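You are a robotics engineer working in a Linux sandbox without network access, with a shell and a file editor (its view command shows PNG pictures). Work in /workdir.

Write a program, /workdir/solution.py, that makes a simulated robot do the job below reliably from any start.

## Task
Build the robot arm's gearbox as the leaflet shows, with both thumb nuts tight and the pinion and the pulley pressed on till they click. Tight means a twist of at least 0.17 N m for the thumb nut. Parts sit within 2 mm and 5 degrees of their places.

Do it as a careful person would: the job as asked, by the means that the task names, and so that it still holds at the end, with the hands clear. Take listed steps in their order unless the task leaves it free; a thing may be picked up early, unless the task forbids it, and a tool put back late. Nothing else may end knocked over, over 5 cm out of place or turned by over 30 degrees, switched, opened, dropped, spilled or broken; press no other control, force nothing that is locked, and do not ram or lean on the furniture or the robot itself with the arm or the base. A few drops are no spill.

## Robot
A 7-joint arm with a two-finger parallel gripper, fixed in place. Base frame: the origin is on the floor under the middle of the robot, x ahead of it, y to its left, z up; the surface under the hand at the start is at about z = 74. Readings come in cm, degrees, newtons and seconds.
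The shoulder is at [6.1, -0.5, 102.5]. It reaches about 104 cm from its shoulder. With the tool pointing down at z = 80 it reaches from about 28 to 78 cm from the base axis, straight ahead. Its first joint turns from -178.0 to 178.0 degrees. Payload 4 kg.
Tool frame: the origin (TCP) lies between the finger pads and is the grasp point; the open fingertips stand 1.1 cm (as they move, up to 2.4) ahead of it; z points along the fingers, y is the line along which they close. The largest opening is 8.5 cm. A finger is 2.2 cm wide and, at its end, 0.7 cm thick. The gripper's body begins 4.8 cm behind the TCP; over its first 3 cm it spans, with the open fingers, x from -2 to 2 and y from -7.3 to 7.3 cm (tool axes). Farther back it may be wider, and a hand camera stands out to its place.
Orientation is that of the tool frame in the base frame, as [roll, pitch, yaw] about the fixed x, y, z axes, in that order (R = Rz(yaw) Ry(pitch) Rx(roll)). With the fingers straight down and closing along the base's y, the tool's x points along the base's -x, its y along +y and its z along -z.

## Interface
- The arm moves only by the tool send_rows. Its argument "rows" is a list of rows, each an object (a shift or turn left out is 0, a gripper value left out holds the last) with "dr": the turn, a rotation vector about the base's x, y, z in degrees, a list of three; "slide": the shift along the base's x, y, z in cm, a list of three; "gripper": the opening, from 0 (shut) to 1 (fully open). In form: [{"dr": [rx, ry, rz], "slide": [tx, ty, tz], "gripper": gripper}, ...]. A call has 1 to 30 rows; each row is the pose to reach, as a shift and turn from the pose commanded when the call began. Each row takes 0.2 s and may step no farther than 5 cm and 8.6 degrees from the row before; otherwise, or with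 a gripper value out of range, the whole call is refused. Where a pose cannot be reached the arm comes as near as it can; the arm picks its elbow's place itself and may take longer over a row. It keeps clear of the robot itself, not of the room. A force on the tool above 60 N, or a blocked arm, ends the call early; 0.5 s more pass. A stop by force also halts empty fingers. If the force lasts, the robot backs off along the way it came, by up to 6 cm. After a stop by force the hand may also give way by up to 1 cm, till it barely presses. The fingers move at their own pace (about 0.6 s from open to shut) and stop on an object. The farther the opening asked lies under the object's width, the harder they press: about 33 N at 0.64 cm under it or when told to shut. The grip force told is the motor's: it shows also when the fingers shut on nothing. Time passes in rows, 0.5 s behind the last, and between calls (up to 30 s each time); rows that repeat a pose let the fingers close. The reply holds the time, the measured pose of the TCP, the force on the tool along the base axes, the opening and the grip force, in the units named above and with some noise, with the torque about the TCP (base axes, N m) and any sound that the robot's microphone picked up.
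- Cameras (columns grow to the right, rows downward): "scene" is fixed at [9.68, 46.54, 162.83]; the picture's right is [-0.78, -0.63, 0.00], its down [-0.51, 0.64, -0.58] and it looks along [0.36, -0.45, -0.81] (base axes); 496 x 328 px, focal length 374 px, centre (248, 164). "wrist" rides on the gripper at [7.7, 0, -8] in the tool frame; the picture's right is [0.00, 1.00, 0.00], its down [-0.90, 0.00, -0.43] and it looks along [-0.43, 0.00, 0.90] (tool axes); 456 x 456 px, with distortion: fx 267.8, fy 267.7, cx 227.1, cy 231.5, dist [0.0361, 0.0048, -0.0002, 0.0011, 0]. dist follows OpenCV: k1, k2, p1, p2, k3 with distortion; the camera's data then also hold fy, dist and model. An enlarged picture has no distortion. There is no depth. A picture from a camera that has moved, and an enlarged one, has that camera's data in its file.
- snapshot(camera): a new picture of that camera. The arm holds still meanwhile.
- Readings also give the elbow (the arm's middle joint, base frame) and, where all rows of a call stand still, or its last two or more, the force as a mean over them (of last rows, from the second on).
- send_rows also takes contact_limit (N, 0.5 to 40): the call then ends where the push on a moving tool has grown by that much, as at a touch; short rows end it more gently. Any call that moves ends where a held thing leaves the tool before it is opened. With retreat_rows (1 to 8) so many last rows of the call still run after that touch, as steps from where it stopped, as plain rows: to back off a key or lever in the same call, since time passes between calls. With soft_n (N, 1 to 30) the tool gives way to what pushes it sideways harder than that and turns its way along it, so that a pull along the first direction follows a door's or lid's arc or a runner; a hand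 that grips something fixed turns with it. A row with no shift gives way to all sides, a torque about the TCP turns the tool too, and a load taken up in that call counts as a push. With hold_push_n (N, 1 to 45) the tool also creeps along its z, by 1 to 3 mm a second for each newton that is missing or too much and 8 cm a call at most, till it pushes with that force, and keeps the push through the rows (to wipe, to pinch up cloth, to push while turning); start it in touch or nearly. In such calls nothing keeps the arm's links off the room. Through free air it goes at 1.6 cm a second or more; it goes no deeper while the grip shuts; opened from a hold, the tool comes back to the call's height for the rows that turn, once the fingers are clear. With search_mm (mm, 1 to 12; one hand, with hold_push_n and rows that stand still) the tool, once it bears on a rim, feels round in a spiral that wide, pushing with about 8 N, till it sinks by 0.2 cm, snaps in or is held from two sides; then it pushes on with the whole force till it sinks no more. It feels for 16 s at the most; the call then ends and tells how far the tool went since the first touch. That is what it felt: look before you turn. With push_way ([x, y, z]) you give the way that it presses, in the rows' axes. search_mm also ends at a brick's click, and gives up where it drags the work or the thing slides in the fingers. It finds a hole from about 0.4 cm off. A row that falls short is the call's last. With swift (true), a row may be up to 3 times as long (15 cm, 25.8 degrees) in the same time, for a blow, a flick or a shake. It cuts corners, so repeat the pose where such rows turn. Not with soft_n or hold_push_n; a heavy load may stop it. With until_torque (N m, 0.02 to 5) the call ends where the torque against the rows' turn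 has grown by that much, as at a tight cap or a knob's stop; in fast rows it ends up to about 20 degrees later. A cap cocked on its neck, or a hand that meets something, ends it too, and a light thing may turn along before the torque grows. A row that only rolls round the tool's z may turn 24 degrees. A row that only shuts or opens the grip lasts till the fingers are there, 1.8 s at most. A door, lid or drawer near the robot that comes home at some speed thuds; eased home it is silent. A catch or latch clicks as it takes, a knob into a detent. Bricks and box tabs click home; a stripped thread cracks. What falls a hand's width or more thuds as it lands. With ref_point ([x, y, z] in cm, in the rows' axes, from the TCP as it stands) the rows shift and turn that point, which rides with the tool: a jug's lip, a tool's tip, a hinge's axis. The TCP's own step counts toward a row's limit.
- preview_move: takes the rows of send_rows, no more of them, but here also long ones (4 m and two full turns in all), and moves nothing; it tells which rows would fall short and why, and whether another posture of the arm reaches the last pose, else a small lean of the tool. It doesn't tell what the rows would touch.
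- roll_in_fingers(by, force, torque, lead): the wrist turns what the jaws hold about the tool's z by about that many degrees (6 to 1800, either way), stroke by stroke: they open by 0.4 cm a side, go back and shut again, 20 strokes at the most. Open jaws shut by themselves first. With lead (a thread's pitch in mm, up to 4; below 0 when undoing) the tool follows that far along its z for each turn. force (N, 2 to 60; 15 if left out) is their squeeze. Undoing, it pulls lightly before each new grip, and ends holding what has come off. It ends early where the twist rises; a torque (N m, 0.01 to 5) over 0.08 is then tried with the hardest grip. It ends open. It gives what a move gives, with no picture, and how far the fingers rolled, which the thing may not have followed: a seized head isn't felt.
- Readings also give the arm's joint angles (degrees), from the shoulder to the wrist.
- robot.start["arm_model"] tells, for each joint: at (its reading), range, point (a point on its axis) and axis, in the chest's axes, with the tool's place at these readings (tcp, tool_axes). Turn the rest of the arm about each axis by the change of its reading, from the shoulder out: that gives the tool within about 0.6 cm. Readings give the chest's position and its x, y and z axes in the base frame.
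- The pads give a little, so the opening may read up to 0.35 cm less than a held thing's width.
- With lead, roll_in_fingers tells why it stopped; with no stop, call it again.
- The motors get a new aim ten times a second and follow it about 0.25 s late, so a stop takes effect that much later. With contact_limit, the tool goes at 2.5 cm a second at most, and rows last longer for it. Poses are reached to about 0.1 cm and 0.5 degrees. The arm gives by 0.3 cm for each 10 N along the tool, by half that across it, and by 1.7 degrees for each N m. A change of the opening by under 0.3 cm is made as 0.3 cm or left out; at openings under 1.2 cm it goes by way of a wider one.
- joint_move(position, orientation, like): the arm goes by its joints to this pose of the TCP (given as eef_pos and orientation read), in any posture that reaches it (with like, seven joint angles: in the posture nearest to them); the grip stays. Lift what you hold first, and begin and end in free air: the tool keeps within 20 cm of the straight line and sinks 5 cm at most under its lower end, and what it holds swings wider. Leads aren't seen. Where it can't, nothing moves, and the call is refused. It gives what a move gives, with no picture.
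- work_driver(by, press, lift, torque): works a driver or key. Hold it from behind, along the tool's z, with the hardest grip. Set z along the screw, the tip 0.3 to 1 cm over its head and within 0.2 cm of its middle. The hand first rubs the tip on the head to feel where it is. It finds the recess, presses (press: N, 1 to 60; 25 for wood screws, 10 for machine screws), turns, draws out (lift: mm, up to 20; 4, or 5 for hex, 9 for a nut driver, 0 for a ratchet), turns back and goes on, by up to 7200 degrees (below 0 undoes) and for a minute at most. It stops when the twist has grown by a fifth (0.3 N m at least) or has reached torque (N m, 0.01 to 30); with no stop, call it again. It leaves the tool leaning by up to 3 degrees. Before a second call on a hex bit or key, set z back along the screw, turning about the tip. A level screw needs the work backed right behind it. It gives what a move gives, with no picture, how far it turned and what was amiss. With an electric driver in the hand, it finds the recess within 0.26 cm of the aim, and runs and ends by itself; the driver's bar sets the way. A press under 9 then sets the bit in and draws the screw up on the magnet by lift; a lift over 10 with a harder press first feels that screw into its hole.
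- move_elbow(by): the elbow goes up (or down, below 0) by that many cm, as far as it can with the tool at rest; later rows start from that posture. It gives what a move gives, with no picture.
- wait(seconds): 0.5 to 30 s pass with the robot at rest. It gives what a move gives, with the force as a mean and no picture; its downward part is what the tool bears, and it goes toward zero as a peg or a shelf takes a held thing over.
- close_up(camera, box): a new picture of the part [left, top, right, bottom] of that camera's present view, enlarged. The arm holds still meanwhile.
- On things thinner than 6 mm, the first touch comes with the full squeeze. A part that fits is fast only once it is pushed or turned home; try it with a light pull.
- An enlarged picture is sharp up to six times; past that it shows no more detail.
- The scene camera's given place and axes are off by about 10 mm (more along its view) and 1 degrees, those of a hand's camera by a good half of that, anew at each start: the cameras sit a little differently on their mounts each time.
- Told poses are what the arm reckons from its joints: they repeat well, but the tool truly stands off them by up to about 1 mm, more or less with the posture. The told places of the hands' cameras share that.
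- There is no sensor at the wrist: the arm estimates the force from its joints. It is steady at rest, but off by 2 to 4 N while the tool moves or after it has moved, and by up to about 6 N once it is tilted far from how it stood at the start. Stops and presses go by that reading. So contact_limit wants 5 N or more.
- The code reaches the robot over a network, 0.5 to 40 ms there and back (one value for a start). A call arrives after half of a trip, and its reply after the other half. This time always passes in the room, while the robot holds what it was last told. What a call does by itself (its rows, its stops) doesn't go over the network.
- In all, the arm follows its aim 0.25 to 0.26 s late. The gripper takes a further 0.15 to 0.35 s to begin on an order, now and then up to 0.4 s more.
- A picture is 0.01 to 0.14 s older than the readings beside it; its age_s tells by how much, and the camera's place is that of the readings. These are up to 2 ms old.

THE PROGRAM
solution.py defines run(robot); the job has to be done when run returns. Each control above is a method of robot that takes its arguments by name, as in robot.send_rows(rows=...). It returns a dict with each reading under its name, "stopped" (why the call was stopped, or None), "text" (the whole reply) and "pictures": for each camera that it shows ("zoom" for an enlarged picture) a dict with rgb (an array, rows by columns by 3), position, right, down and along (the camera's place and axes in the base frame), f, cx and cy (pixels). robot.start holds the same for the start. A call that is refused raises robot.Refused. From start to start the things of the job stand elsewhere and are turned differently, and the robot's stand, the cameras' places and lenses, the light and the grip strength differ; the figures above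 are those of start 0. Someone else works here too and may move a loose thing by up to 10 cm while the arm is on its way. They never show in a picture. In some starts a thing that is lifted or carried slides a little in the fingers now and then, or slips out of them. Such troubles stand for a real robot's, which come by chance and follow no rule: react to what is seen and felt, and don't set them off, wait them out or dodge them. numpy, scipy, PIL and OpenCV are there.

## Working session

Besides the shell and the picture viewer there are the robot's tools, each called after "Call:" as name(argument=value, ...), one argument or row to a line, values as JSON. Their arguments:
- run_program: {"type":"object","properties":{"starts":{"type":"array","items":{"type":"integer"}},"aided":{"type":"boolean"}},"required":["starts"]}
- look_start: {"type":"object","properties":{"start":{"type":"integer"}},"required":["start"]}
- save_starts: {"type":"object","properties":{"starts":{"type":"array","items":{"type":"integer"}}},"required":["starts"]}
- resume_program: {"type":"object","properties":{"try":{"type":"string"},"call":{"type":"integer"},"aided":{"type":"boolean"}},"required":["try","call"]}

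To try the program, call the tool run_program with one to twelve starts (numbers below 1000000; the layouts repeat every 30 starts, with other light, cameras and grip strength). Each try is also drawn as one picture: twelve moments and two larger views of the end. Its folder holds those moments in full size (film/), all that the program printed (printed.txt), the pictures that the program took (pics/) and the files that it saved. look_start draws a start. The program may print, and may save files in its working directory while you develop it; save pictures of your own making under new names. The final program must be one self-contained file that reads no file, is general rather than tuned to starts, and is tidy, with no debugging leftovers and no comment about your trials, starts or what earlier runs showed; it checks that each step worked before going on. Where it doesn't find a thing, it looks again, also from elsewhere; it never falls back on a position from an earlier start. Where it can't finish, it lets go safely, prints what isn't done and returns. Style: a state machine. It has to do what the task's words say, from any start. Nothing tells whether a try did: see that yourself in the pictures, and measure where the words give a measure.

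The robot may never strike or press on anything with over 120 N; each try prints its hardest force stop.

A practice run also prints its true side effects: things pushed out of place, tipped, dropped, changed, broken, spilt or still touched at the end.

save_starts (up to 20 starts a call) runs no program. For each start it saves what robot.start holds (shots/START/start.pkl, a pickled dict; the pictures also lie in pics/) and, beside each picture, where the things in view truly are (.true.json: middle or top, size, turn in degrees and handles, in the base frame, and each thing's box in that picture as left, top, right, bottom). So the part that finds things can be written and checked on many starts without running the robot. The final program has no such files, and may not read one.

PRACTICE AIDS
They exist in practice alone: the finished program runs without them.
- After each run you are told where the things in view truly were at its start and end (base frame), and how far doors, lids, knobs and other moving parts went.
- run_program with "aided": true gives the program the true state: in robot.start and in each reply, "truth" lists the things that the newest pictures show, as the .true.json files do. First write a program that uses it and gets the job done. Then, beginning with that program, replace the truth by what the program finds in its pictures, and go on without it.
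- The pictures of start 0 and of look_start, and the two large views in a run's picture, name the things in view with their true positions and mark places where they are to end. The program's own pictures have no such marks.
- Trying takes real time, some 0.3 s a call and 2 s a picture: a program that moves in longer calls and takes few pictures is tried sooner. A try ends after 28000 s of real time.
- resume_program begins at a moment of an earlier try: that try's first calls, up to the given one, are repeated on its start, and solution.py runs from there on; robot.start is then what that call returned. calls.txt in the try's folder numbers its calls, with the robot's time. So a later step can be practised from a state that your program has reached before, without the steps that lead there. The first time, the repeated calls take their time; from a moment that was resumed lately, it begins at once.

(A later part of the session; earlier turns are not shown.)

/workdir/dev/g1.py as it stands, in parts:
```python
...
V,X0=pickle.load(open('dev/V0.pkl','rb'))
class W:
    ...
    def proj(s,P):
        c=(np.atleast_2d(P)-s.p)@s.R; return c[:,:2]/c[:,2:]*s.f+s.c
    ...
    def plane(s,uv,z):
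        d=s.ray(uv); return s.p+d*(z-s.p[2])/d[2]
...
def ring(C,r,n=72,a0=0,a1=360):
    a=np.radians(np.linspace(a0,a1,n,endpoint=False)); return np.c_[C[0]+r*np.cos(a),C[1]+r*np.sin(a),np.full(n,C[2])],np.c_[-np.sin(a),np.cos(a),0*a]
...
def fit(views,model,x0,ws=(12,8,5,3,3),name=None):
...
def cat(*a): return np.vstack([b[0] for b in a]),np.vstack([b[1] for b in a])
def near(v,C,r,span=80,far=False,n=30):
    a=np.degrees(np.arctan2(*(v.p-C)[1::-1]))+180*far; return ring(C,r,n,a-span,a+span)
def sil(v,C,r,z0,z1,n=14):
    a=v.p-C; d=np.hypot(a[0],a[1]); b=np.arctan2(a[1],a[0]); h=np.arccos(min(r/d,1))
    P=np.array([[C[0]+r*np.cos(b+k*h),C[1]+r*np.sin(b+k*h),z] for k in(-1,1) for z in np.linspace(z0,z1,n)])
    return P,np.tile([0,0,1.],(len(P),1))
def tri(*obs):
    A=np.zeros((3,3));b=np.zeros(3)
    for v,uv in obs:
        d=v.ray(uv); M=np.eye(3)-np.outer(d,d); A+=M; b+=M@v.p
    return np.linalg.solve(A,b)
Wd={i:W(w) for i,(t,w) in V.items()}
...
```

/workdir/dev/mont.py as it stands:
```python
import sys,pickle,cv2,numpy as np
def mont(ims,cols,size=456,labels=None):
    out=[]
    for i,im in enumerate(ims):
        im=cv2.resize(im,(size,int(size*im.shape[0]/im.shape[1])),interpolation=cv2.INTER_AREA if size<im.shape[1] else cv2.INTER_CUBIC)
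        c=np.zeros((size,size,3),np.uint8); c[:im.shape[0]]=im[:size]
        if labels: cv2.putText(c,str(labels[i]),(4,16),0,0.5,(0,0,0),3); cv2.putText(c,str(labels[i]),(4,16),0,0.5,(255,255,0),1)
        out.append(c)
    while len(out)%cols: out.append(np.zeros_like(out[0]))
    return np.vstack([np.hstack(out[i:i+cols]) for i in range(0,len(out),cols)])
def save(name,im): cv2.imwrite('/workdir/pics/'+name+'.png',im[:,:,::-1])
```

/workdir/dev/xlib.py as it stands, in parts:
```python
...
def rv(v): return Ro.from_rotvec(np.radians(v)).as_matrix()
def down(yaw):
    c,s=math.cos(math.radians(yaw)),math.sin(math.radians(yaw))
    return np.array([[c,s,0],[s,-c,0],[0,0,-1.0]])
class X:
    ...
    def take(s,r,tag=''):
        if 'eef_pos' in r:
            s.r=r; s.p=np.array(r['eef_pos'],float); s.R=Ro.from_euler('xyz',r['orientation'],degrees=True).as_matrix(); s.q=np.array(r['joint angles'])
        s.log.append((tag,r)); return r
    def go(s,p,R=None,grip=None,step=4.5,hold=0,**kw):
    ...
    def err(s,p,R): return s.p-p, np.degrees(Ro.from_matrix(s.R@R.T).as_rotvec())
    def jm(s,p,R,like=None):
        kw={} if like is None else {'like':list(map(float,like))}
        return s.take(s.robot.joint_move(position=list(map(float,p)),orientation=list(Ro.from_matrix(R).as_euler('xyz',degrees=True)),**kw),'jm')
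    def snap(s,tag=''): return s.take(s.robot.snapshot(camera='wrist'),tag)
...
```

View /workdir/pics/a.png

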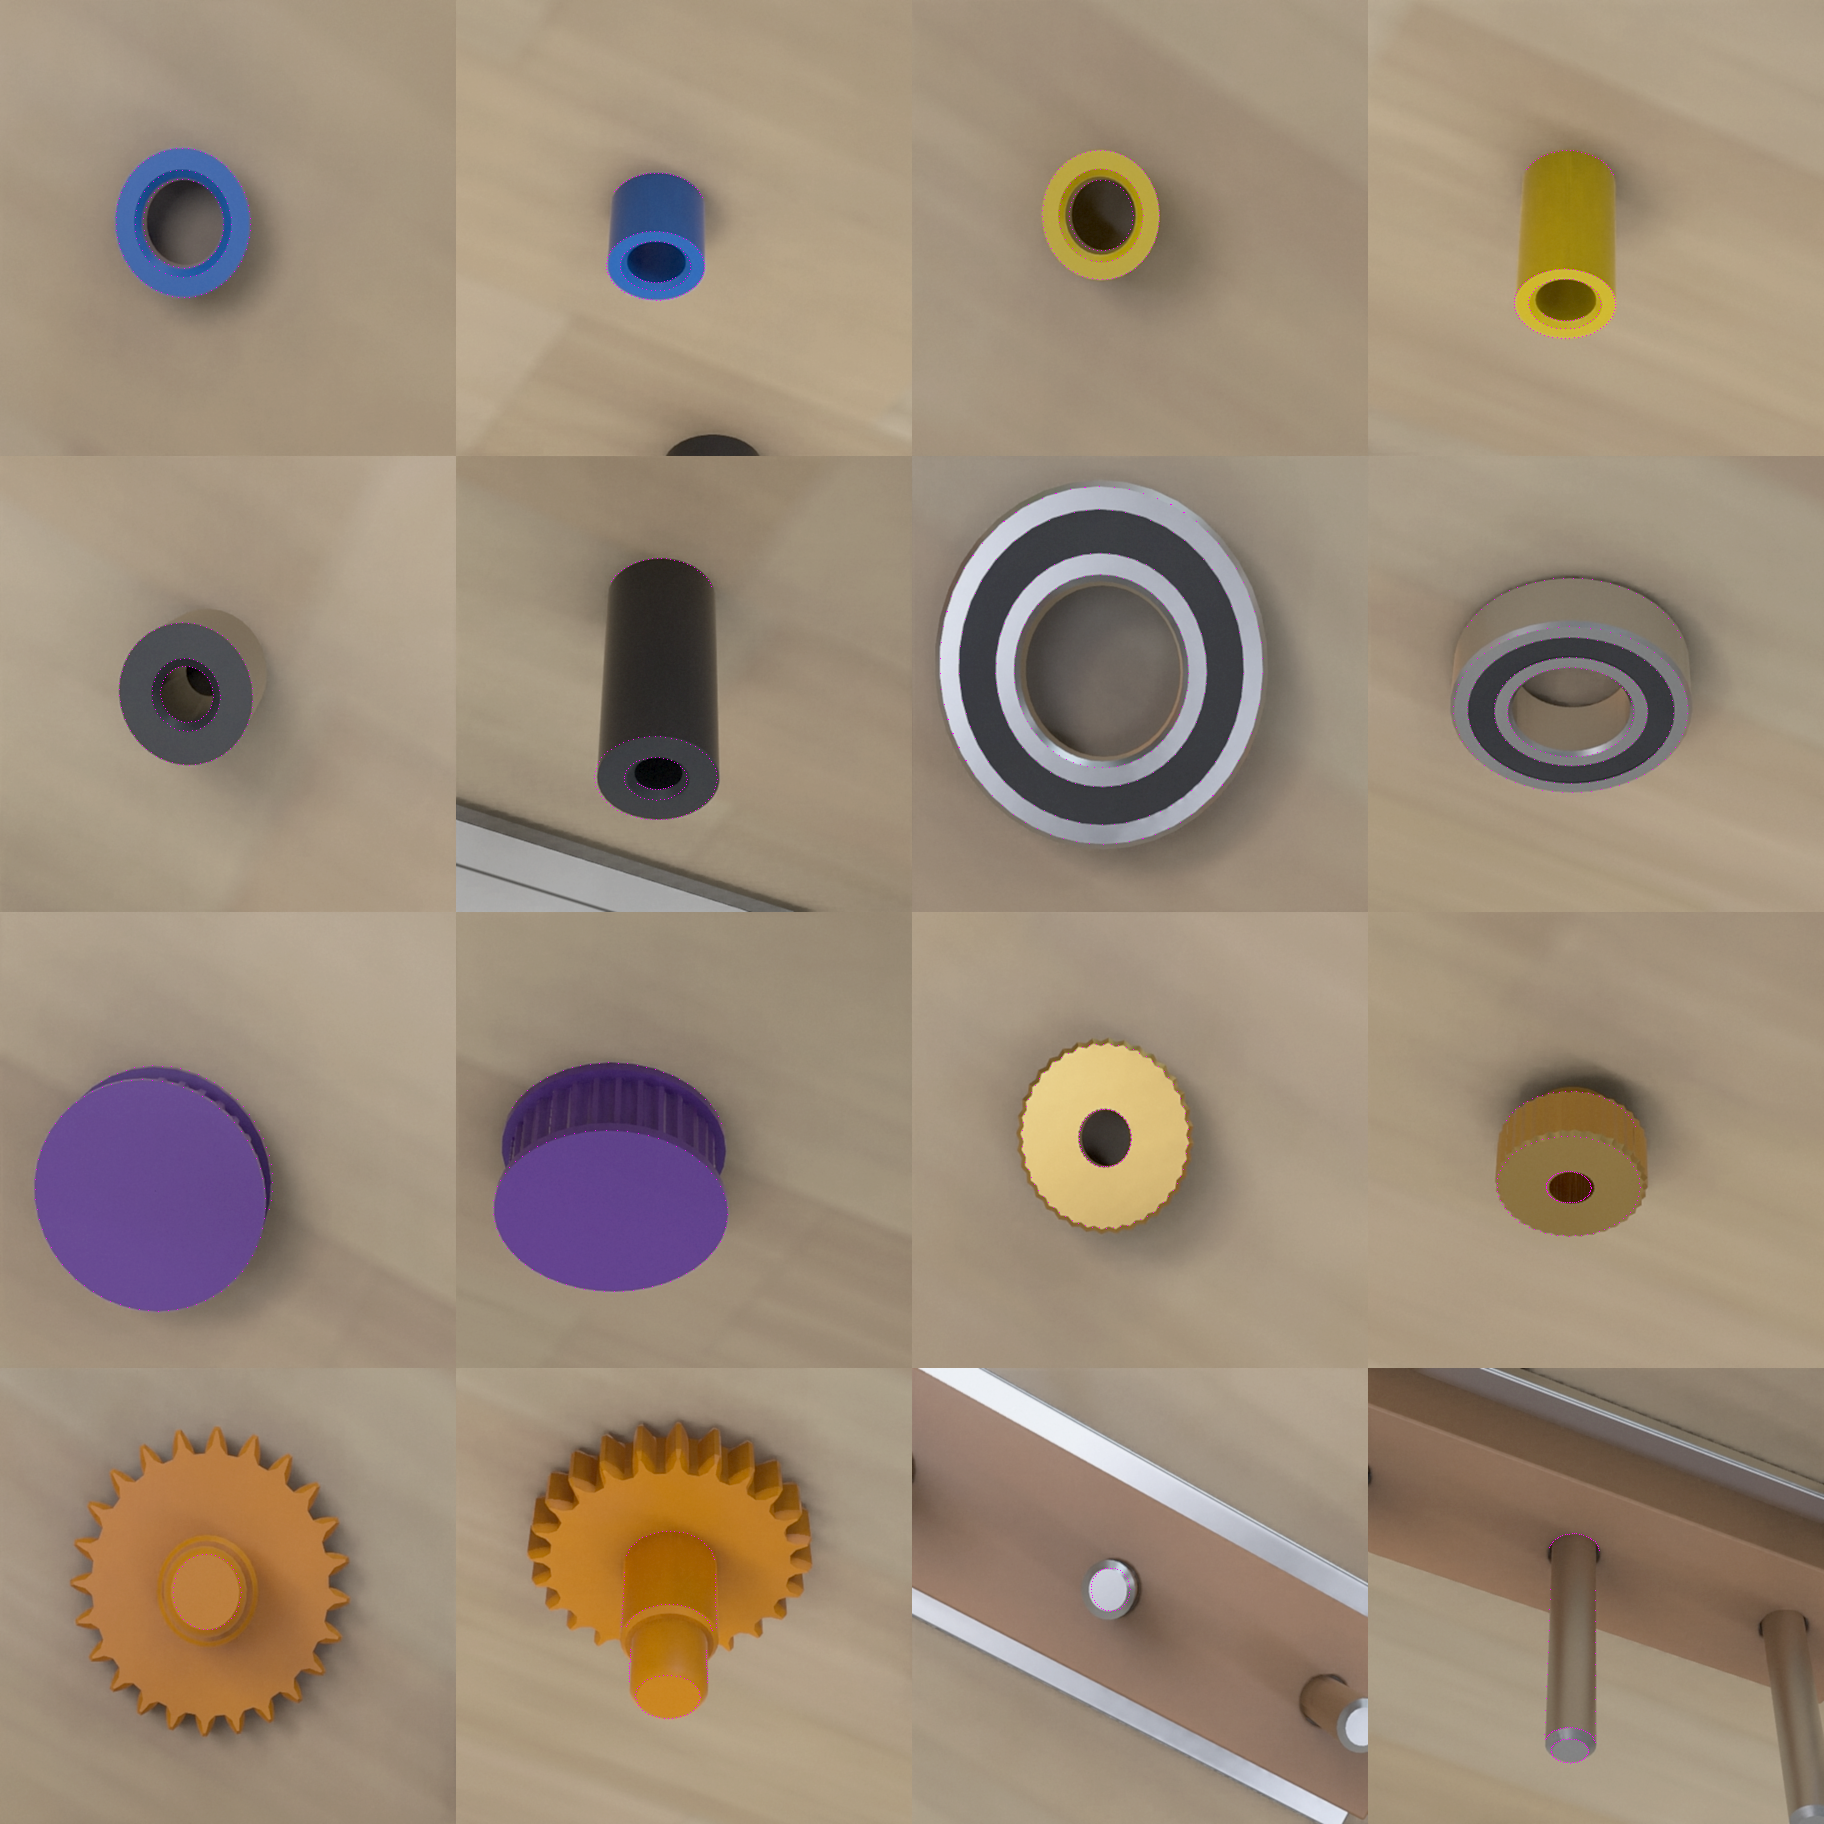

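```bash
cd /workdir; cat > dev/g2.py <<'EOF'
from g1 import *
out=[]
B=lambda i,x,y:(Wd[i],(455-((x%330)+.5)*456/330+.5,455-((y%330)+.5)*456/330+.5))
A=lambda i,x,y:(Wd[i],(455-(x%456),455-(y%456)))
def polar(v,C,r1=2.8,ppc=150,a0=0,a1=120):
    a=np.radians(np.arange(a0,a1,0.2)); r=np.arange(r1,0.2,-1/ppc)
    P=C+np.stack([r[:,None]*np.cos(a),r[:,None]*np.sin(a),0*r[:,None]*a],-1)
    uv=v.proj(P.reshape(-1,3)).reshape(len(r),len(a),2).astype(np.float32)
    return cv2.remap(v.rgb,uv[...,0],uv[...,1],cv2.INTER_CUBIC)
def grid(im,v0,v1,horizontal=True,step=.1):
    im=np.clip(255*(im/255.)**0.6,0,255).astype(np.uint8).copy()
    for v in np.arange(np.ceil(v1/step)*step,v0,step):
        y=int(round((v0-v)/(v0-v1)*im.shape[0])); big=abs(v*2-round(v*2))<1e-3
        cv2.line(im,(0,y),(im.shape[1] if big else 12,y),(255,255,255),1)
        if big: cv2.putText(im,f'{v:.1f}',(14,y-2),0,.4,(255,255,255))
    return im
C=tri(B(45,181,169),B(47,507,119))
x,im=fit([Wd[45],Wd[47]],lambda x,v:cat(ring(x[:3],x[3]),ring(x[:3]-[0,0,.08],x[4]) if v is Wd[45] else near(v,x[:3]-[0,0,.08],x[4],60,True)),np.r_[C,.5,.42],ws=(5,4,3),name='gear')
G=x[:3]
p=[grid(polar(Wd[45],G-[0,0,1.3]),2.8,.2),grid(polar(Wd[45],G),2.8,.2)]
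C=tri(B(69,850,485),B(71,1172,468))
x,im=fit([Wd[69],Wd[71]],lambda x,v:cat(ring(x[:3],x[3]),near(v,x[:3]-[0,0,.05],x[4],60,True)),np.r_[C,.33,.26],ws=(5,4,3),name='pinion'); out+=im
p+=[grid(polar(Wd[69],x[:3]),2.8,.2)]
# bridge
C=tri(B(81,184,844),B(83,513,829))
def m(x,v):
    c=x[:3]
    e=[ring(c,x[3]),ring(c-[0,0,x[4]],x[5])]
    if v is Wd[83]: e+=[near(v,c-[0,0,x[4]],x[6],60,True),near(v,c-[0,0,x[7]],x[6],60,True),near(v,c-[0,0,x[8]],x[5],50,True)]
    h=np.r_[x[9:11],x[2]]; e+=[ring(h,x[11],36)]
    if v is Wd[83]: e+=[near(v,h-[0,0,.1],x[12],60,True,12)]
    return cat(*e)
h=tri(B(81,56,779),B(83,386,787))
x,im=fit([Wd[81],Wd[83]],m,np.r_[C,1.9,.6,1.1,1.78,.1,1.0,h[:2],.53,.43],ws=(6,4,3),name='bridge'); out+=im
print(np.linalg.norm(x[:2]-x[9:11]))
# frame
Hs=X0[6:].reshape(3,3)
x,im=fit([Wd[35],Wd[13],Wd[25],Wd[29]],lambda x,v:cat(ring(x[:3],x[3]),ring(x[:3],x[4]),ring(x[:3]-[0,0,x[5]],x[6]),near(v,x[:3]-[0,0,x[7]],x[3],60)),np.r_[Hs[0]+[0,0,.1],.9,.53,.1,.42,.08],ws=(4,3,2),name='hole'); out+=im[:1]
M=tri(A(33,636,175),A(31,414,344))
def m(x,v):
    c=x[:3]; return cat(ring(c,x[3],36),sil(v,c,x[4],c[2]-.2,c[2]-1.2),near(v,c-[0,0,x[5]],x[6],120,n=50),near(v,c-[0,0,x[7]],x[4],70),near(v,c-[0,0,x[7]],x[8],70))
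M=Wd[33].plane(A(33,636,175)[1],81.7)
x,im=fit([Wd[33],Wd[31],Wd[25],Wd[21]],m,np.r_[M,.17,.25,1.35,.9,1.3,.45],ws=(6,4,3,2),name='motor'); out+=im[:1]
for i,t,b in((31,(240,70),(236,320)),(41,(1150,524),(1148,772))):
    S=Wd[i].plane(A(i,*t)[1],86.17)
    x,im=fit([Wd[i]],lambda x,v:cat(ring(np.r_[x[:2],x[2]+x[6]],x[3],36),sil(v,x[:3],x[4],80.6,84.6),near(v,np.r_[x[:2],80.3],x[4]),near(v,np.r_[x[:2],x[5]],x[4])),np.r_[S,.19,.3,84.9,0],ws=(8,5,3,2),name='stud'); out+=im
for i,pts in((31,[(262,191),(96,407)]),(41,[(1271,685)])):
    print([Wd[i].plane(A(i,*q)[1],80.3) for q in pts])
print('edge',Wd[31].plane(A(31,101,442)[1],79.3), 'base',Wd[41].plane(A(41,1276,820)[1],74.4))
save('a',np.vstack([np.hstack(p)[:,:1800],mont(out,4,450)]))
EOF
PYTHONPATH=dev python3 dev/g2.py
```

```text
Traceback (most recent call last):
  File "/workdir/dev/g2.py", line 1, in <module>
    from g1 import *
  File "/workdir/dev/g1.py", line 2, in <module>
    from mont import *
  File "/workdir/dev/mont.py", line 1, in <module>
    import sys,pickle,cv2,numpy as np
ModuleNotFoundError: No module named 'cv2'
```

View /workdir/pics/a.png

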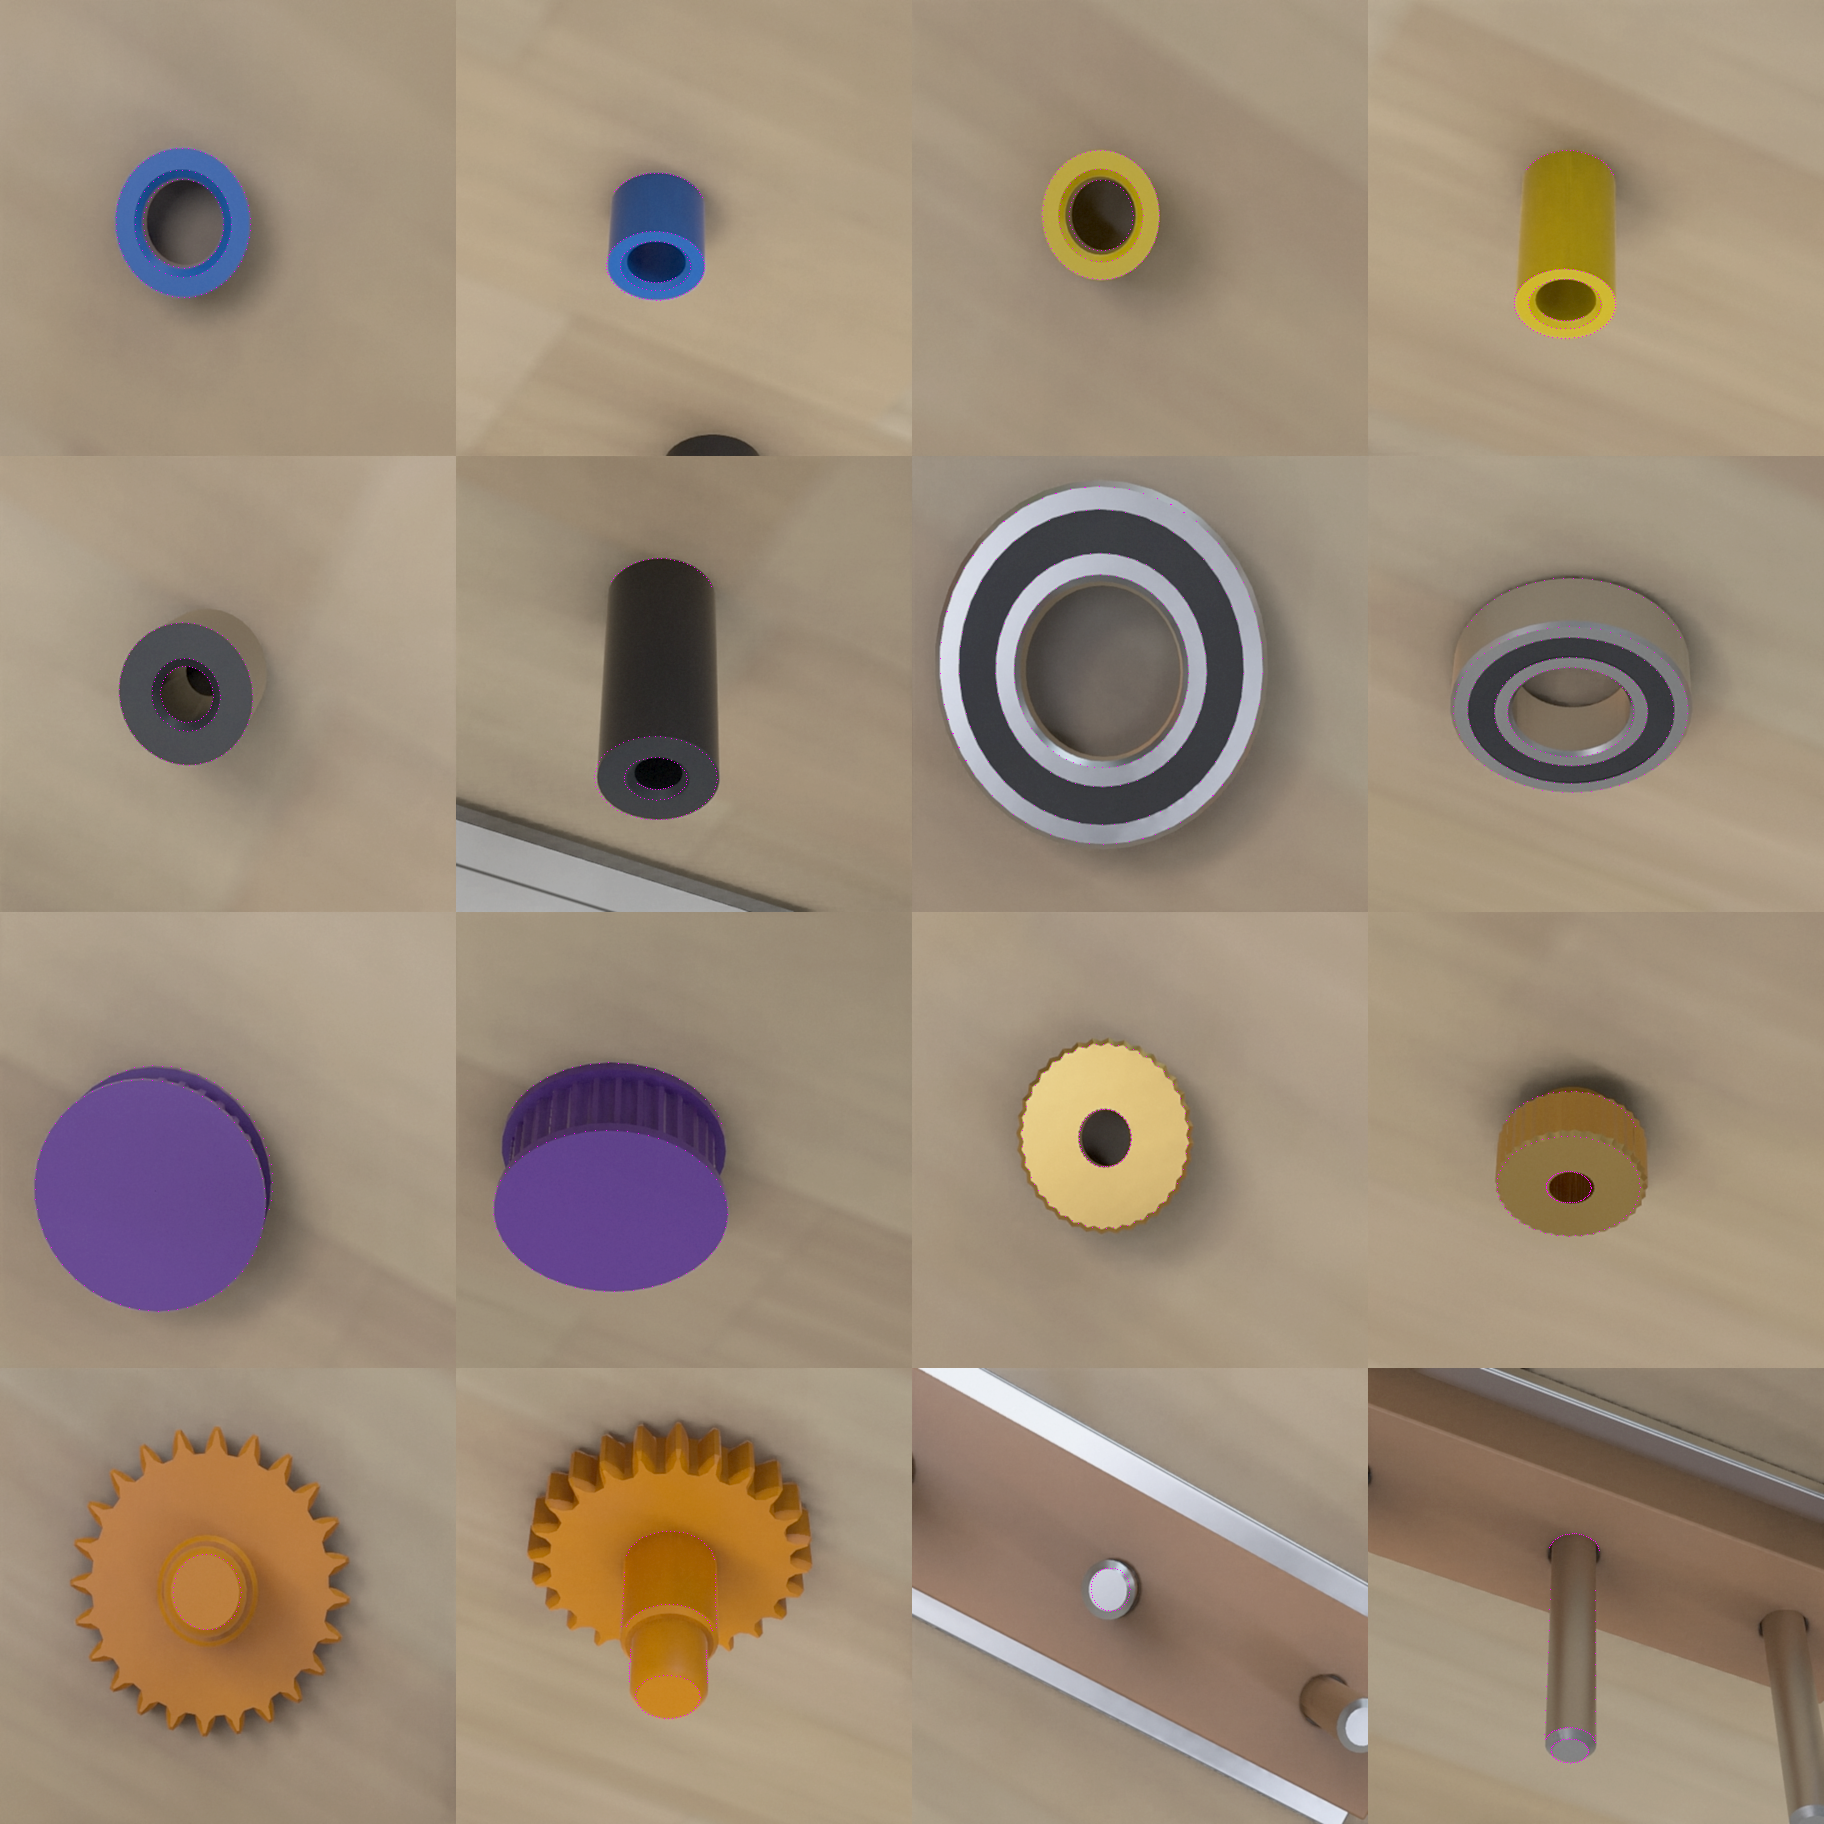

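```bash
cd /workdir; python3 dev/g2.py
```

```text
gear [47.536 20.434 76.444  0.456  0.467] med 0.4
pinion [69.905 29.993 75.325  0.265  0.306] med 0.95
bridge [68.841 -5.08  74.934  1.872  0.422  1.089  1.772  0.026  0.915 68.476 -1.69   0.44   0.516] med 0.67
3.4090043732836035
hole [52.653  5.277 80.417  0.848  0.501  0.11   0.402  0.019] med 0.4
motor [52.637  8.701 81.694  0.178  0.249  1.341  0.854  1.303  0.476] med 0.19
stud [52.548 12.362 86.227  0.197  0.296 85.093  0.057] med 0.25
stud [52.658 -6.149 86.199  0.2    0.302 85.029  0.029] med 0.27
[array([55.808, 13.565, 80.3  ]), array([49.42 , 13.525, 80.3  ])]
[array([55.871, -7.33 , 80.3  ])]
edge [49.303 13.446 79.3  ] base [56.957 -7.65  74.4  ]
```

View /workdir/pics/a.png

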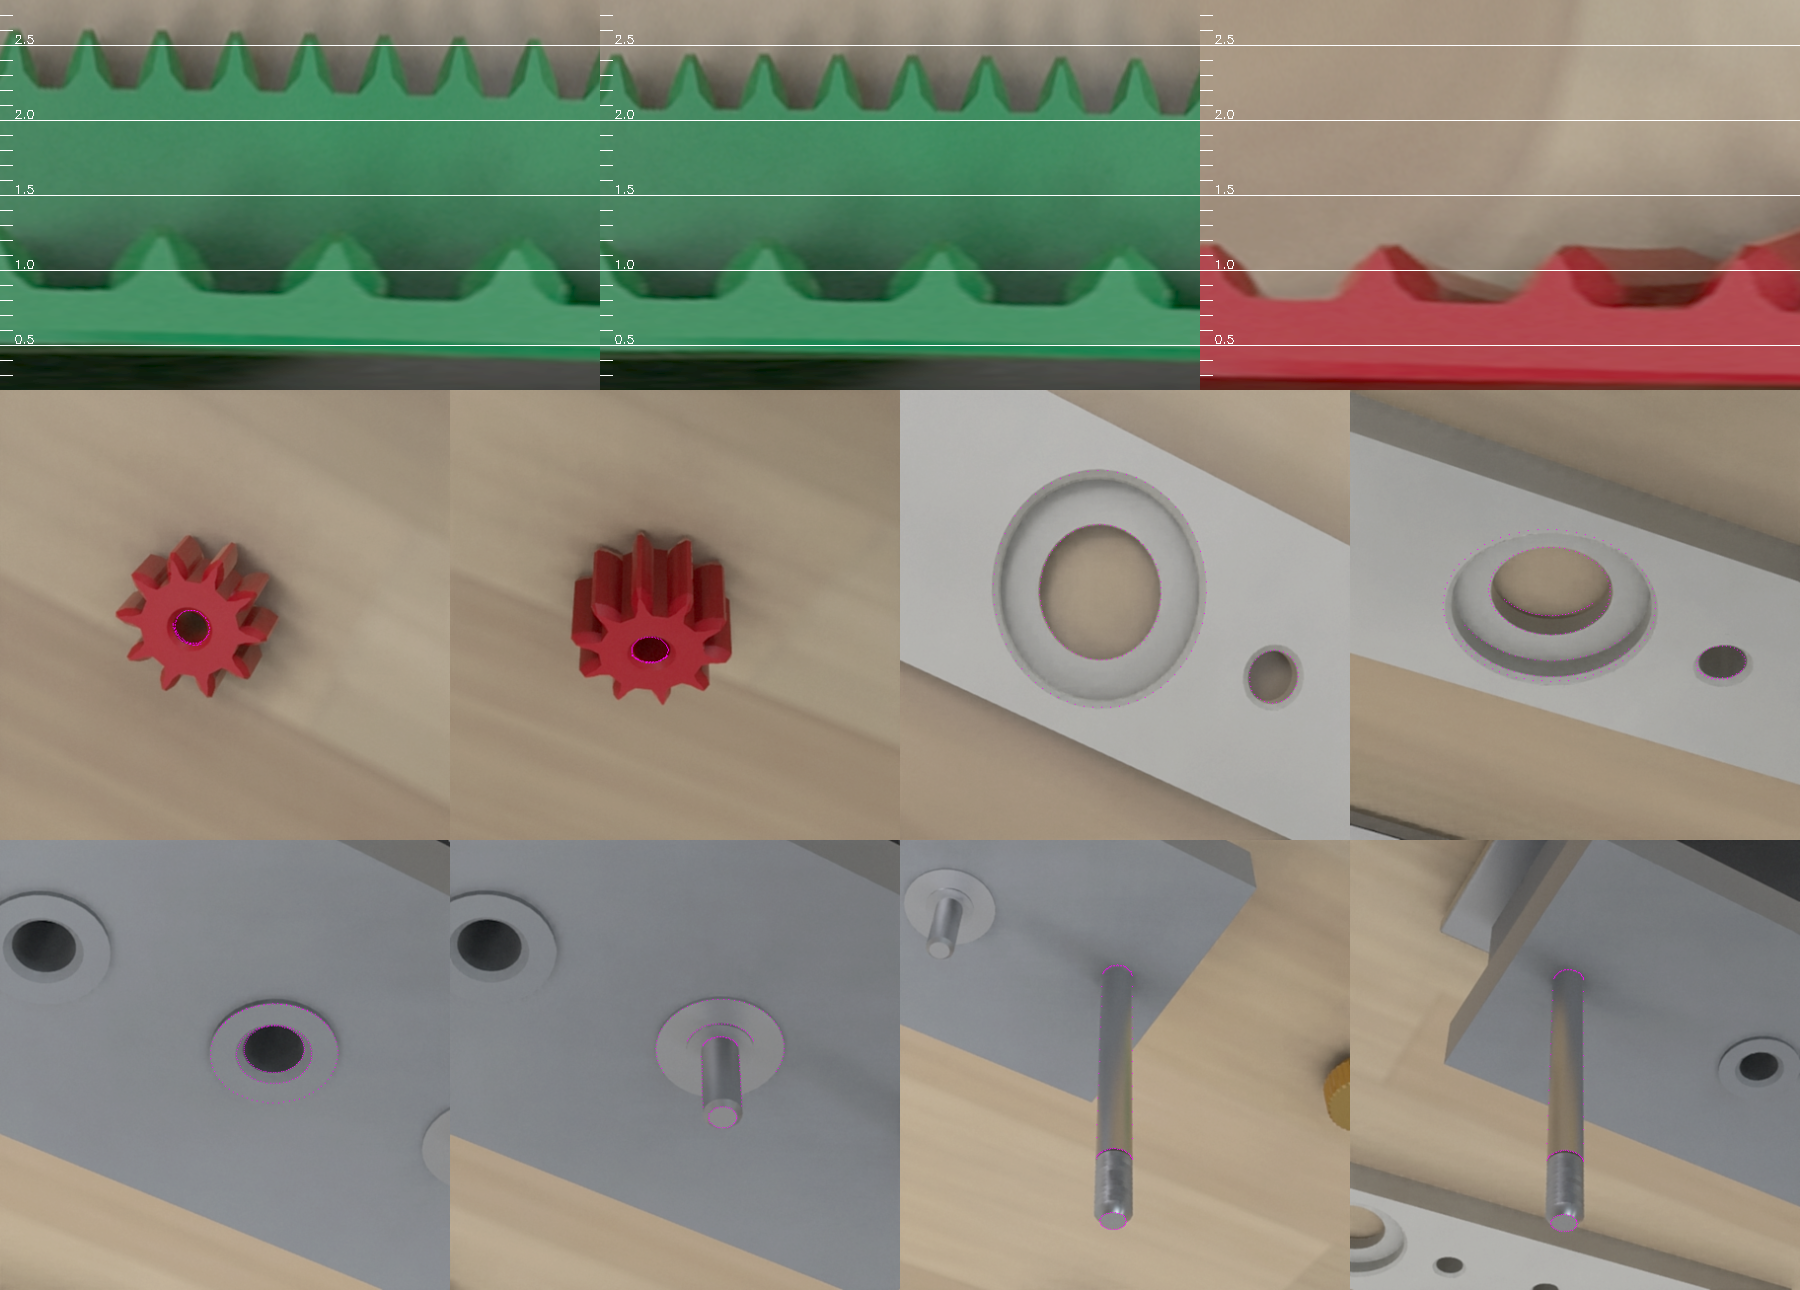

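```bash
cd /workdir; cat > dev/e2.py <<'EOF'
def run(robot):
    a=X(robot)
    sc=robot.start['pictures']['scene']
    P=np.array([48,12,100.])
    R=down(60); a.jm(P,R,[15,20,0,90,0,70,45]); print(a.q)
    ray=P+[0,0,10]-sc['position']; ray/=np.linalg.norm(ray)
    z=np.array([0,0,-1.]); z-=ray*(z@ray); z/=np.linalg.norm(z)
    def shot(tag):
        c=a.p-a.R[:,2]*11-sc['position']; d=c@sc['along']; u=sc['cx']+sc['f']*(c@sc['right'])/d; v=sc['cy']+sc['f']*(c@sc['down'])/d; h=17*sc['f']/d
        a.take(robot.close_up(camera='scene',box=[u-h,max(v-h,0),u+h,v+h]),tag)
    P=np.array([40,18,98.])
    y=ray; R=np.c_[np.cross(y,z),y,z]
    if R[1,0]<0: R=R@rv([0,0,180])
    a.go(P,R); a.go(P,R); print(a.q,a.err(P,R)); shot('side')
    R=R@rv([0,0,90]); a.go(P,R); print(a.q,a.err(P,R)); shot('front')
    a.go(P,R,grip=0.45,hold=5); shot('front'); a.go(P,R,grip=0.15,hold=5); shot('front')
    R=down(30); P=np.array([38,10,84.]); a.go([38,10,98],R,grip=1); a.go(P,R)
    for g in(1,.8,.6,.45,.3,.2,0):
        r=a.take(robot.send_rows(rows=[{'gripper':g}])); print(g,r['width'],r['finger_force'],r['clock']); a.snap('fing')
        a.go([38,10,77.2],R)
        r=a.go([38,10,74.6],R,step=0.15,contact_limit=6); print('  touch',r['eef_pos'],r['force'],r['clock'])
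        r=a.take(robot.wait(seconds=.5)); print('  wait',r['eef_pos'],r['force'])
        if g in(0,.3): print(r['text'])
        a.go(P,R)
    for d in ([.1,0,0],[.1,0,0],[-.05,0,0],[-.05,0,0],[0,.05,0],[0,.1,0],[0,-.1,0],[0,0,-1],[0,0,-1],[0,0,-1],[0,0,1],[0,0,0],[0,0,0]):
        p=a.p.copy(); r=a.take(robot.send_rows(rows=[{'slide':d}])); print(d,a.p-p,r['orientation'],r['force'])
    a.go([38,10,76.8],R)
    r=a.take(robot.send_rows(rows=[{}]*10,hold_push_n=20)); print(r['text'])
    r=a.take(robot.send_rows(rows=[{}]*10,hold_push_n=40)); print(r['text'])
    r=a.take(robot.send_rows(rows=[{'slide':[0,0,.3]}])); print(r['text'])
    r=a.take(robot.send_rows(rows=[{'slide':[0,0,3]}])); print(r['text'])
    print(robot.preview_move(rows=[{'slide':[50,0,0]}])['text'])
    a.save()
EOF
cat dev/xlib.py dev/e2.py > solution.py
```

```text
(no output)
```

Call:
run_program(
  starts=[0],
)

```text
start 0: the program ran to its end; ended at 89 s after 73 calls; force stops 0; side effects: none; picture: runs/006_start0/film.png
truly, at the start (base frame, cm): gearbox frame middle [52.5, 3.0, 80.0], turned -90.0 degrees; steel axle middle [58.2, -18.2, 77.3], turned -86.0 degrees; steel axle middle [58.5, -22.6, 77.3], turned -86.0 degrees; steel axle middle [58.8, -27.0, 77.3], turned -86.0 degrees; double gear middle [41.6, 31.2, 75.1], turned -6.0 degrees; double gear middle [47.5, 20.3, 75.1], turned -110.0 degrees; output gear middle [51.6, 34.3, 76.0], turned 19.0 degrees; short spacer middle [67.8, -25.0, 74.6], turned -79.0 degrees; short spacer middle [47.9, -19.4, 74.6], turned 36.0 degrees; long spacer middle [40.4, -4.3, 75.2], turned 29.0 degrees; pillar middle [71.6, -16.4, 75.8], turned 15.0 degrees; pillar middle [52.8, -15.6, 75.8], turned 137.0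 degrees; gearbox bridge middle [68.3, -0.6, 74.5], turned -84.0 degrees; ball bearing middle [50.9, 42.2, 74.5], turned 138.0 degrees; motor pinion middle [69.8, 29.9, 74.7], turned 38.0 degrees; thumb nut middle [56.2, 22.4, 74.7], turned -113.0 degrees
truly, at the end (base frame, cm): gearbox frame middle [52.5, 3.0, 80.0], turned -90.0 degrees; steel axle middle [58.2, -18.2, 77.3], turned -86.0 degrees; steel axle middle [58.5, -22.6, 77.3], turned -86.0 degrees; steel axle middle [58.8, -27.0, 77.3], turned -86.0 degrees; double gear middle [41.6, 31.2, 75.1], turned -6.0 degrees; double gear middle [47.5, 20.3, 75.1], turned -110.0 degrees; output gear middle [51.6, 34.3, 76.0], turned 19.0 degrees; short spacer middle [67.8, -25.0, 74.6], turned -79.0 degrees; short spacer middle [47.9, -19.4, 74.6], turned 36.0 degrees; long spacer middle [40.4, -4.3, 75.2], turned 29.0 degrees; pillar middle [71.6, -16.4, 75.8], turned 15.0 degrees; pillar middle [52.8, -15.6, 75.8], turned 137.0 degrees; gearbox bridge middle [68.3, -0.6, 74.5], turned -84.0 degrees; ball bearing middle [50.9, 42.2, 74.5], turned 138.0 degrees; motor pinion middle [69.8, 29.9, 74.7], turned 38.0 degrees; thumb nut middle [56.2, 22.4, 74.7], turned -113.0 degrees
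5, 0] [ 0.   -0.01  0.  ] [-179.8, 0.1, 30.2] [0.0, 0.5, 1.3]
[0, 0.1, 0] [0.03 0.16 0.  ] [-179.8, 0.1, 30.2] [-0.1, 0.2, 1.4]
[0, -0.1, 0] [ 0.05 -0.08  0.01] [-179.8, 0.1, 30.2] [-0.2, 0.6, 1.3]
[0, 0, -1] [ 0.   -0.02 -0.96] [-179.8, 0.2, 30.2] [-0.4, 0.8, 0.3]
[0, 0, -1] [-0.06 -0.07 -1.02] [-179.8, 0.2, 30.2] [0.2, 0.3, 1.4]
[0, 0, -1] [-0.07  0.05 -1.02] [-179.8, 0.2, 30.2] [-1.0, 0.5, 0.9]
[0, 0, 1] [ 0.06 -0.03  1.06] [-179.8, 0.1, 30.2] [0.6, -0.1, 0.2]
[0, 0, 0] [0.02 0.06 0.  ] [-179.8, 0.1, 30.2] [0.4, -0.8, -0.1]
[0, 0, 0] [-0.01  0.    0.  ] [-179.8, 0.1, 30.2] [0.4, -0.8, 0.0]
clock: 84.7
eef_pos: [37.98, 9.94, 76.38]
orientation: [-179.8, 0.0, 30.2]
force: [-3.9, -0.9, 20.3]
mean force: [-3.55, -0.76, 17.46]
moment: [-0.09, -0.12, -0.02]
width: 0.0
finger_force: 26.4
joint angles: [17.5, 34.4, 0.8, 127.6, -2.0, 18.1, 15.3]
elbow: [28.8, 6.6, 137.21]
joints allow a turn about the tool's z of: [260.0, -230.0]
chest position: [-0.03, -0.0, 102.47]
chest axes: [[1.0, 0.0, 0.0003], [0.0, 1.0, 0.0001], [-0.0003, -0.0001, 1.0]]
clock: 87.2
eef_pos: [37.97, 9.94, 76.37]
orientation: [-179.8, -0.1, 30.2]
force: [-7.1, -2.1, 40.6]
mean force: [-6.98, -2.0, 38.73]
moment: [-0.13, -0.01, -0.02]
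width: 0.0
finger_force: 26.1
joint angles: [17.5, 34.4, 0.8, 127.6, -1.9, 18.0, 15.2]
elbow: [28.8, 6.6, 137.21]
joints allow a turn about the tool's z of: [260.0, -230.0]
chest position: [-0.05, -0.03, 102.49]
chest axes: [[1.0, 0.0, 0.0006], [0.0, 1.0, 0.0002], [-0.0006, -0.0002, 1.0]]
clock: 87.9
eef_pos: [37.97, 9.94, 76.37]
orientation: [-179.8, -0.1, 30.2]
force: [-6.0, -1.6, 33.0]
moment: [-0.12, -0.06, -0.01]
width: 0.0
finger_force: 26.5
joint angles: [17.4, 34.4, 0.7, 127.6, -1.9, 18.0, 15.2]
elbow: [28.8, 6.6, 137.21]
joints allow a turn about the tool's z of: [260.0, -230.0]
chest position: [-0.04, -0.02, 102.49]
chest axes: [[1.0, 0.0, 0.0005], [0.0, 1.0, 0.0001], [-0.0005, -0.0001, 1.0]]
clock: 88.7
eef_pos: [37.98, 9.91, 78.28]
orientation: [-179.8, 0.1, 30.2]
force: [-0.9, -0.2, 0.5]
moment: [0.0, -0.08, -0.09]
width: 0.0
finger_force: 26.3
joint angles: [17.5, 31.3, 0.9, 126.9, -1.7, 21.9, 15.1]
elbow: [27.0, 6.11, 138.4]
joints allow a turn about the tool's z of: [260.0, -230.0]
chest position: [-0.01, -0.02, 102.48]
chest axes: [[1.0, 0.0, 0.0001], [0.0, 1.0, 0.0], [-0.0001, 0.0, 1.0]]
would fall short: row 1 (row 1: joint 4 at its end (1 is at the shoulder); short by 9.2 cm and 0.0 degrees; no clear posture reaches the last pose from here)
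```

```bash
cd /workdir; ls runs; grep -n -E "touch|wait|^[01]|^\[|STOP" runs/006_start0/printed.txt | cut -c1-170 | head -60; sed -n '/^0.3 /,/^0.2 /p' runs/006_start0/printed.txt | head -8; python3 -c "
import sys; sys.path.insert(0,'dev')
from mont import *
L=pickle.load(open('runs/006_start0/log.pkl','rb'))
P=[(i,t,list(r['pictures'].values())[-1]) for i,(t,r) in enumerate(L) if r.get('pictures')]
a=[x for x in P if x[1] in('side','front')]
print([(x[0],x[2]['rgb'].shape,x[2]['f']) for x in a])
g=lambda im:(255*(im/255.)**0.55).astype(np.uint8)
A=np.hstack([cv2.resize(g(x[2]['rgb'][:,110:386]),None,fx=1.6,fy=1.6,interpolation=cv2.INTER_CUBIC) for x in a])
b=[x for x in P if x[1]=='fing']
B=mont([g(x[2]['rgb']) for x in b[::2]],4,A.shape[1]//4)
save('a',np.vstack([A[:,:B.shape[1]],B]))
"
```

```text
002_start1
003_start0
004_start0
005_start0
006_start0
1:[14.4 20.1 -2.  90.5  0.9 69.6 43.5]
2:[ -1.   35.5  -7.   87.9 -28.2  90.5  50.4] (array([ 0.  , -0.05,  0.1 ]), array([ 0.013,  0.014, -0.17 ]))
3:[ 12.8  35.5  14.7  88.5 -35.7  95.8 -30.8] (array([-0.03,  0.08, -0.06]), array([-0.225, -0.041,  0.173]))
4:1 8.47 0.0 24.9
5:STOP stopped in row 17: the force on the tool changed by as much as was asked; the commanded pose now lies on the row's line, as far along as the tool got
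6:  touch [38.03, 10.02, 75.09] [-0.2, 0.8, 2.5] 29.8
7:  wait [38.04, 10.02, 75.1] [-0.3, 1.0, 2.5]
8:0.8 6.81 0.1 32.9
9:STOP stopped in row 14: the force on the tool changed by as much as was asked; the commanded pose now lies on the row's line, as far along as the tool got
10:  touch [38.07, 10.03, 75.65] [-0.1, 0.3, 1.2] 37.4
11:  wait [38.07, 10.03, 75.65] [0.0, 0.3, 1.1]
12:0.6 5.07 0.0 40.5
13:STOP stopped in row 10: the force on the tool changed by as much as was asked; the commanded pose now lies on the row's line, as far along as the tool got
14:  touch [38.06, 9.98, 76.09] [-0.4, 1.2, 1.0] 44.0
15:  wait [38.04, 9.97, 76.09] [-0.4, 1.1, 1.0]
16:0.45 3.81 0.0 47.1
17:STOP stopped in row 9: the force on the tool changed by as much as was asked; the commanded pose now lies on the row's line, as far along as the tool got
18:  touch [37.98, 10.02, 76.29] [-0.4, 0.4, 2.3] 50.5
19:  wait [37.98, 10.01, 76.29] [-0.4, 0.3, 2.1]
20:0.3 2.59 0.2 53.6
21:STOP stopped in row 9: the force on the tool changed by as much as was asked; the commanded pose now lies on the row's line, as far along as the tool got
22:  touch [38.01, 10.02, 76.39] [0.4, 1.1, 1.4] 57.0
23:  wait [37.99, 10.02, 76.39] [0.3, 1.1, 1.0]
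36:0.2 1.66 0.1 60.1
37:STOP stopped in row 8: the force on the tool changed by as much as was asked; the commanded pose now lies on the row's line, as far along as the tool got
38:  touch [38.03, 10.01, 76.43] [-0.5, 1.4, 2.3] 63.2
39:  wait [38.03, 10.01, 76.43] [-0.5, 1.4, 1.8]
40:0 0.0 25.7 66.5
41:STOP stopped in row 8: the force on the tool changed by as much as was asked; the commanded pose now lies on the row's line, as far along as the tool got
42:  touch [38.04, 9.99, 76.38] [0.2, 0.9, 1.7] 69.6
43:  wait [38.02, 9.99, 76.38] [-0.1, 0.8, 1.4]
56:[0.1, 0, 0] [ 0.17  0.02 -0.08] [-179.8, 0.1, 30.2] [-0.7, 1.8, 0.7]
57:[0.1, 0, 0] [ 0.08 -0.01 -0.01] [-179.8, 0.1, 30.2] [-0.2, 1.0, 0.9]
58:[-0.05, 0, 0] [-0.01  0.01 -0.01] [-179.8, 0.1, 30.2] [-0.2, 1.0, 0.9]
59:[-0.05, 0, 0] [-0.15  0.02 -0.01] [-179.8, 0.1, 30.2] [0.0, 0.6, 1.1]
60:[0, 0.05, 0] [ 0.   -0.01  0.  ] [-179.8, 0.1, 30.2] [0.0, 0.5, 1.3]
61:[0, 0.1, 0] [0.03 0.16 0.  ] [-179.8, 0.1, 30.2] [-0.1, 0.2, 1.4]
62:[0, -0.1, 0] [ 0.05 -0.08  0.01] [-179.8, 0.1, 30.2] [-0.2, 0.6, 1.3]
63:[0, 0, -1] [ 0.   -0.02 -0.96] [-179.8, 0.2, 30.2] [-0.4, 0.8, 0.3]
64:[0, 0, -1] [-0.06 -0.07 -1.02] [-179.8, 0.2, 30.2] [0.2, 0.3, 1.4]
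65:[0, 0, -1] [-0.07  0.05 -1.02] [-179.8, 0.2, 30.2] [-1.0, 0.5, 0.9]
66:[0, 0, 1] [ 0.06 -0.03  1.06] [-179.8, 0.1, 30.2] [0.6, -0.1, 0.2]
67:[0, 0, 0] [0.02 0.06 0.  ] [-179.8, 0.1, 30.2] [0.4, -0.8, -0.1]
68:[0, 0, 0] [-0.01  0.    0.  ] [-179.8, 0.1, 30.2] [0.4, -0.8, 0.0]
0.3 2.59 0.2 53.6
STOP stopped in row 9: the force on the tool changed by as much as was asked; the commanded pose now lies on the row's line, as far along as the tool got
  touch [38.01, 10.02, 76.39] [0.4, 1.1, 1.4] 57.0
  wait [37.99, 10.02, 76.39] [0.3, 1.1, 1.0]
clock: 58.0
eef_pos: [37.99, 10.02, 76.39]
orientation: [180.0, -0.3, 30.4]
force: [0.3, 1.1, 1.0]
[(4, (328, 496, 3), 723.1), (6, (328, 496, 3), 723.1), (8, (328, 496, 3), 725.2), (10, (328, 496, 3), 723.1)]
```

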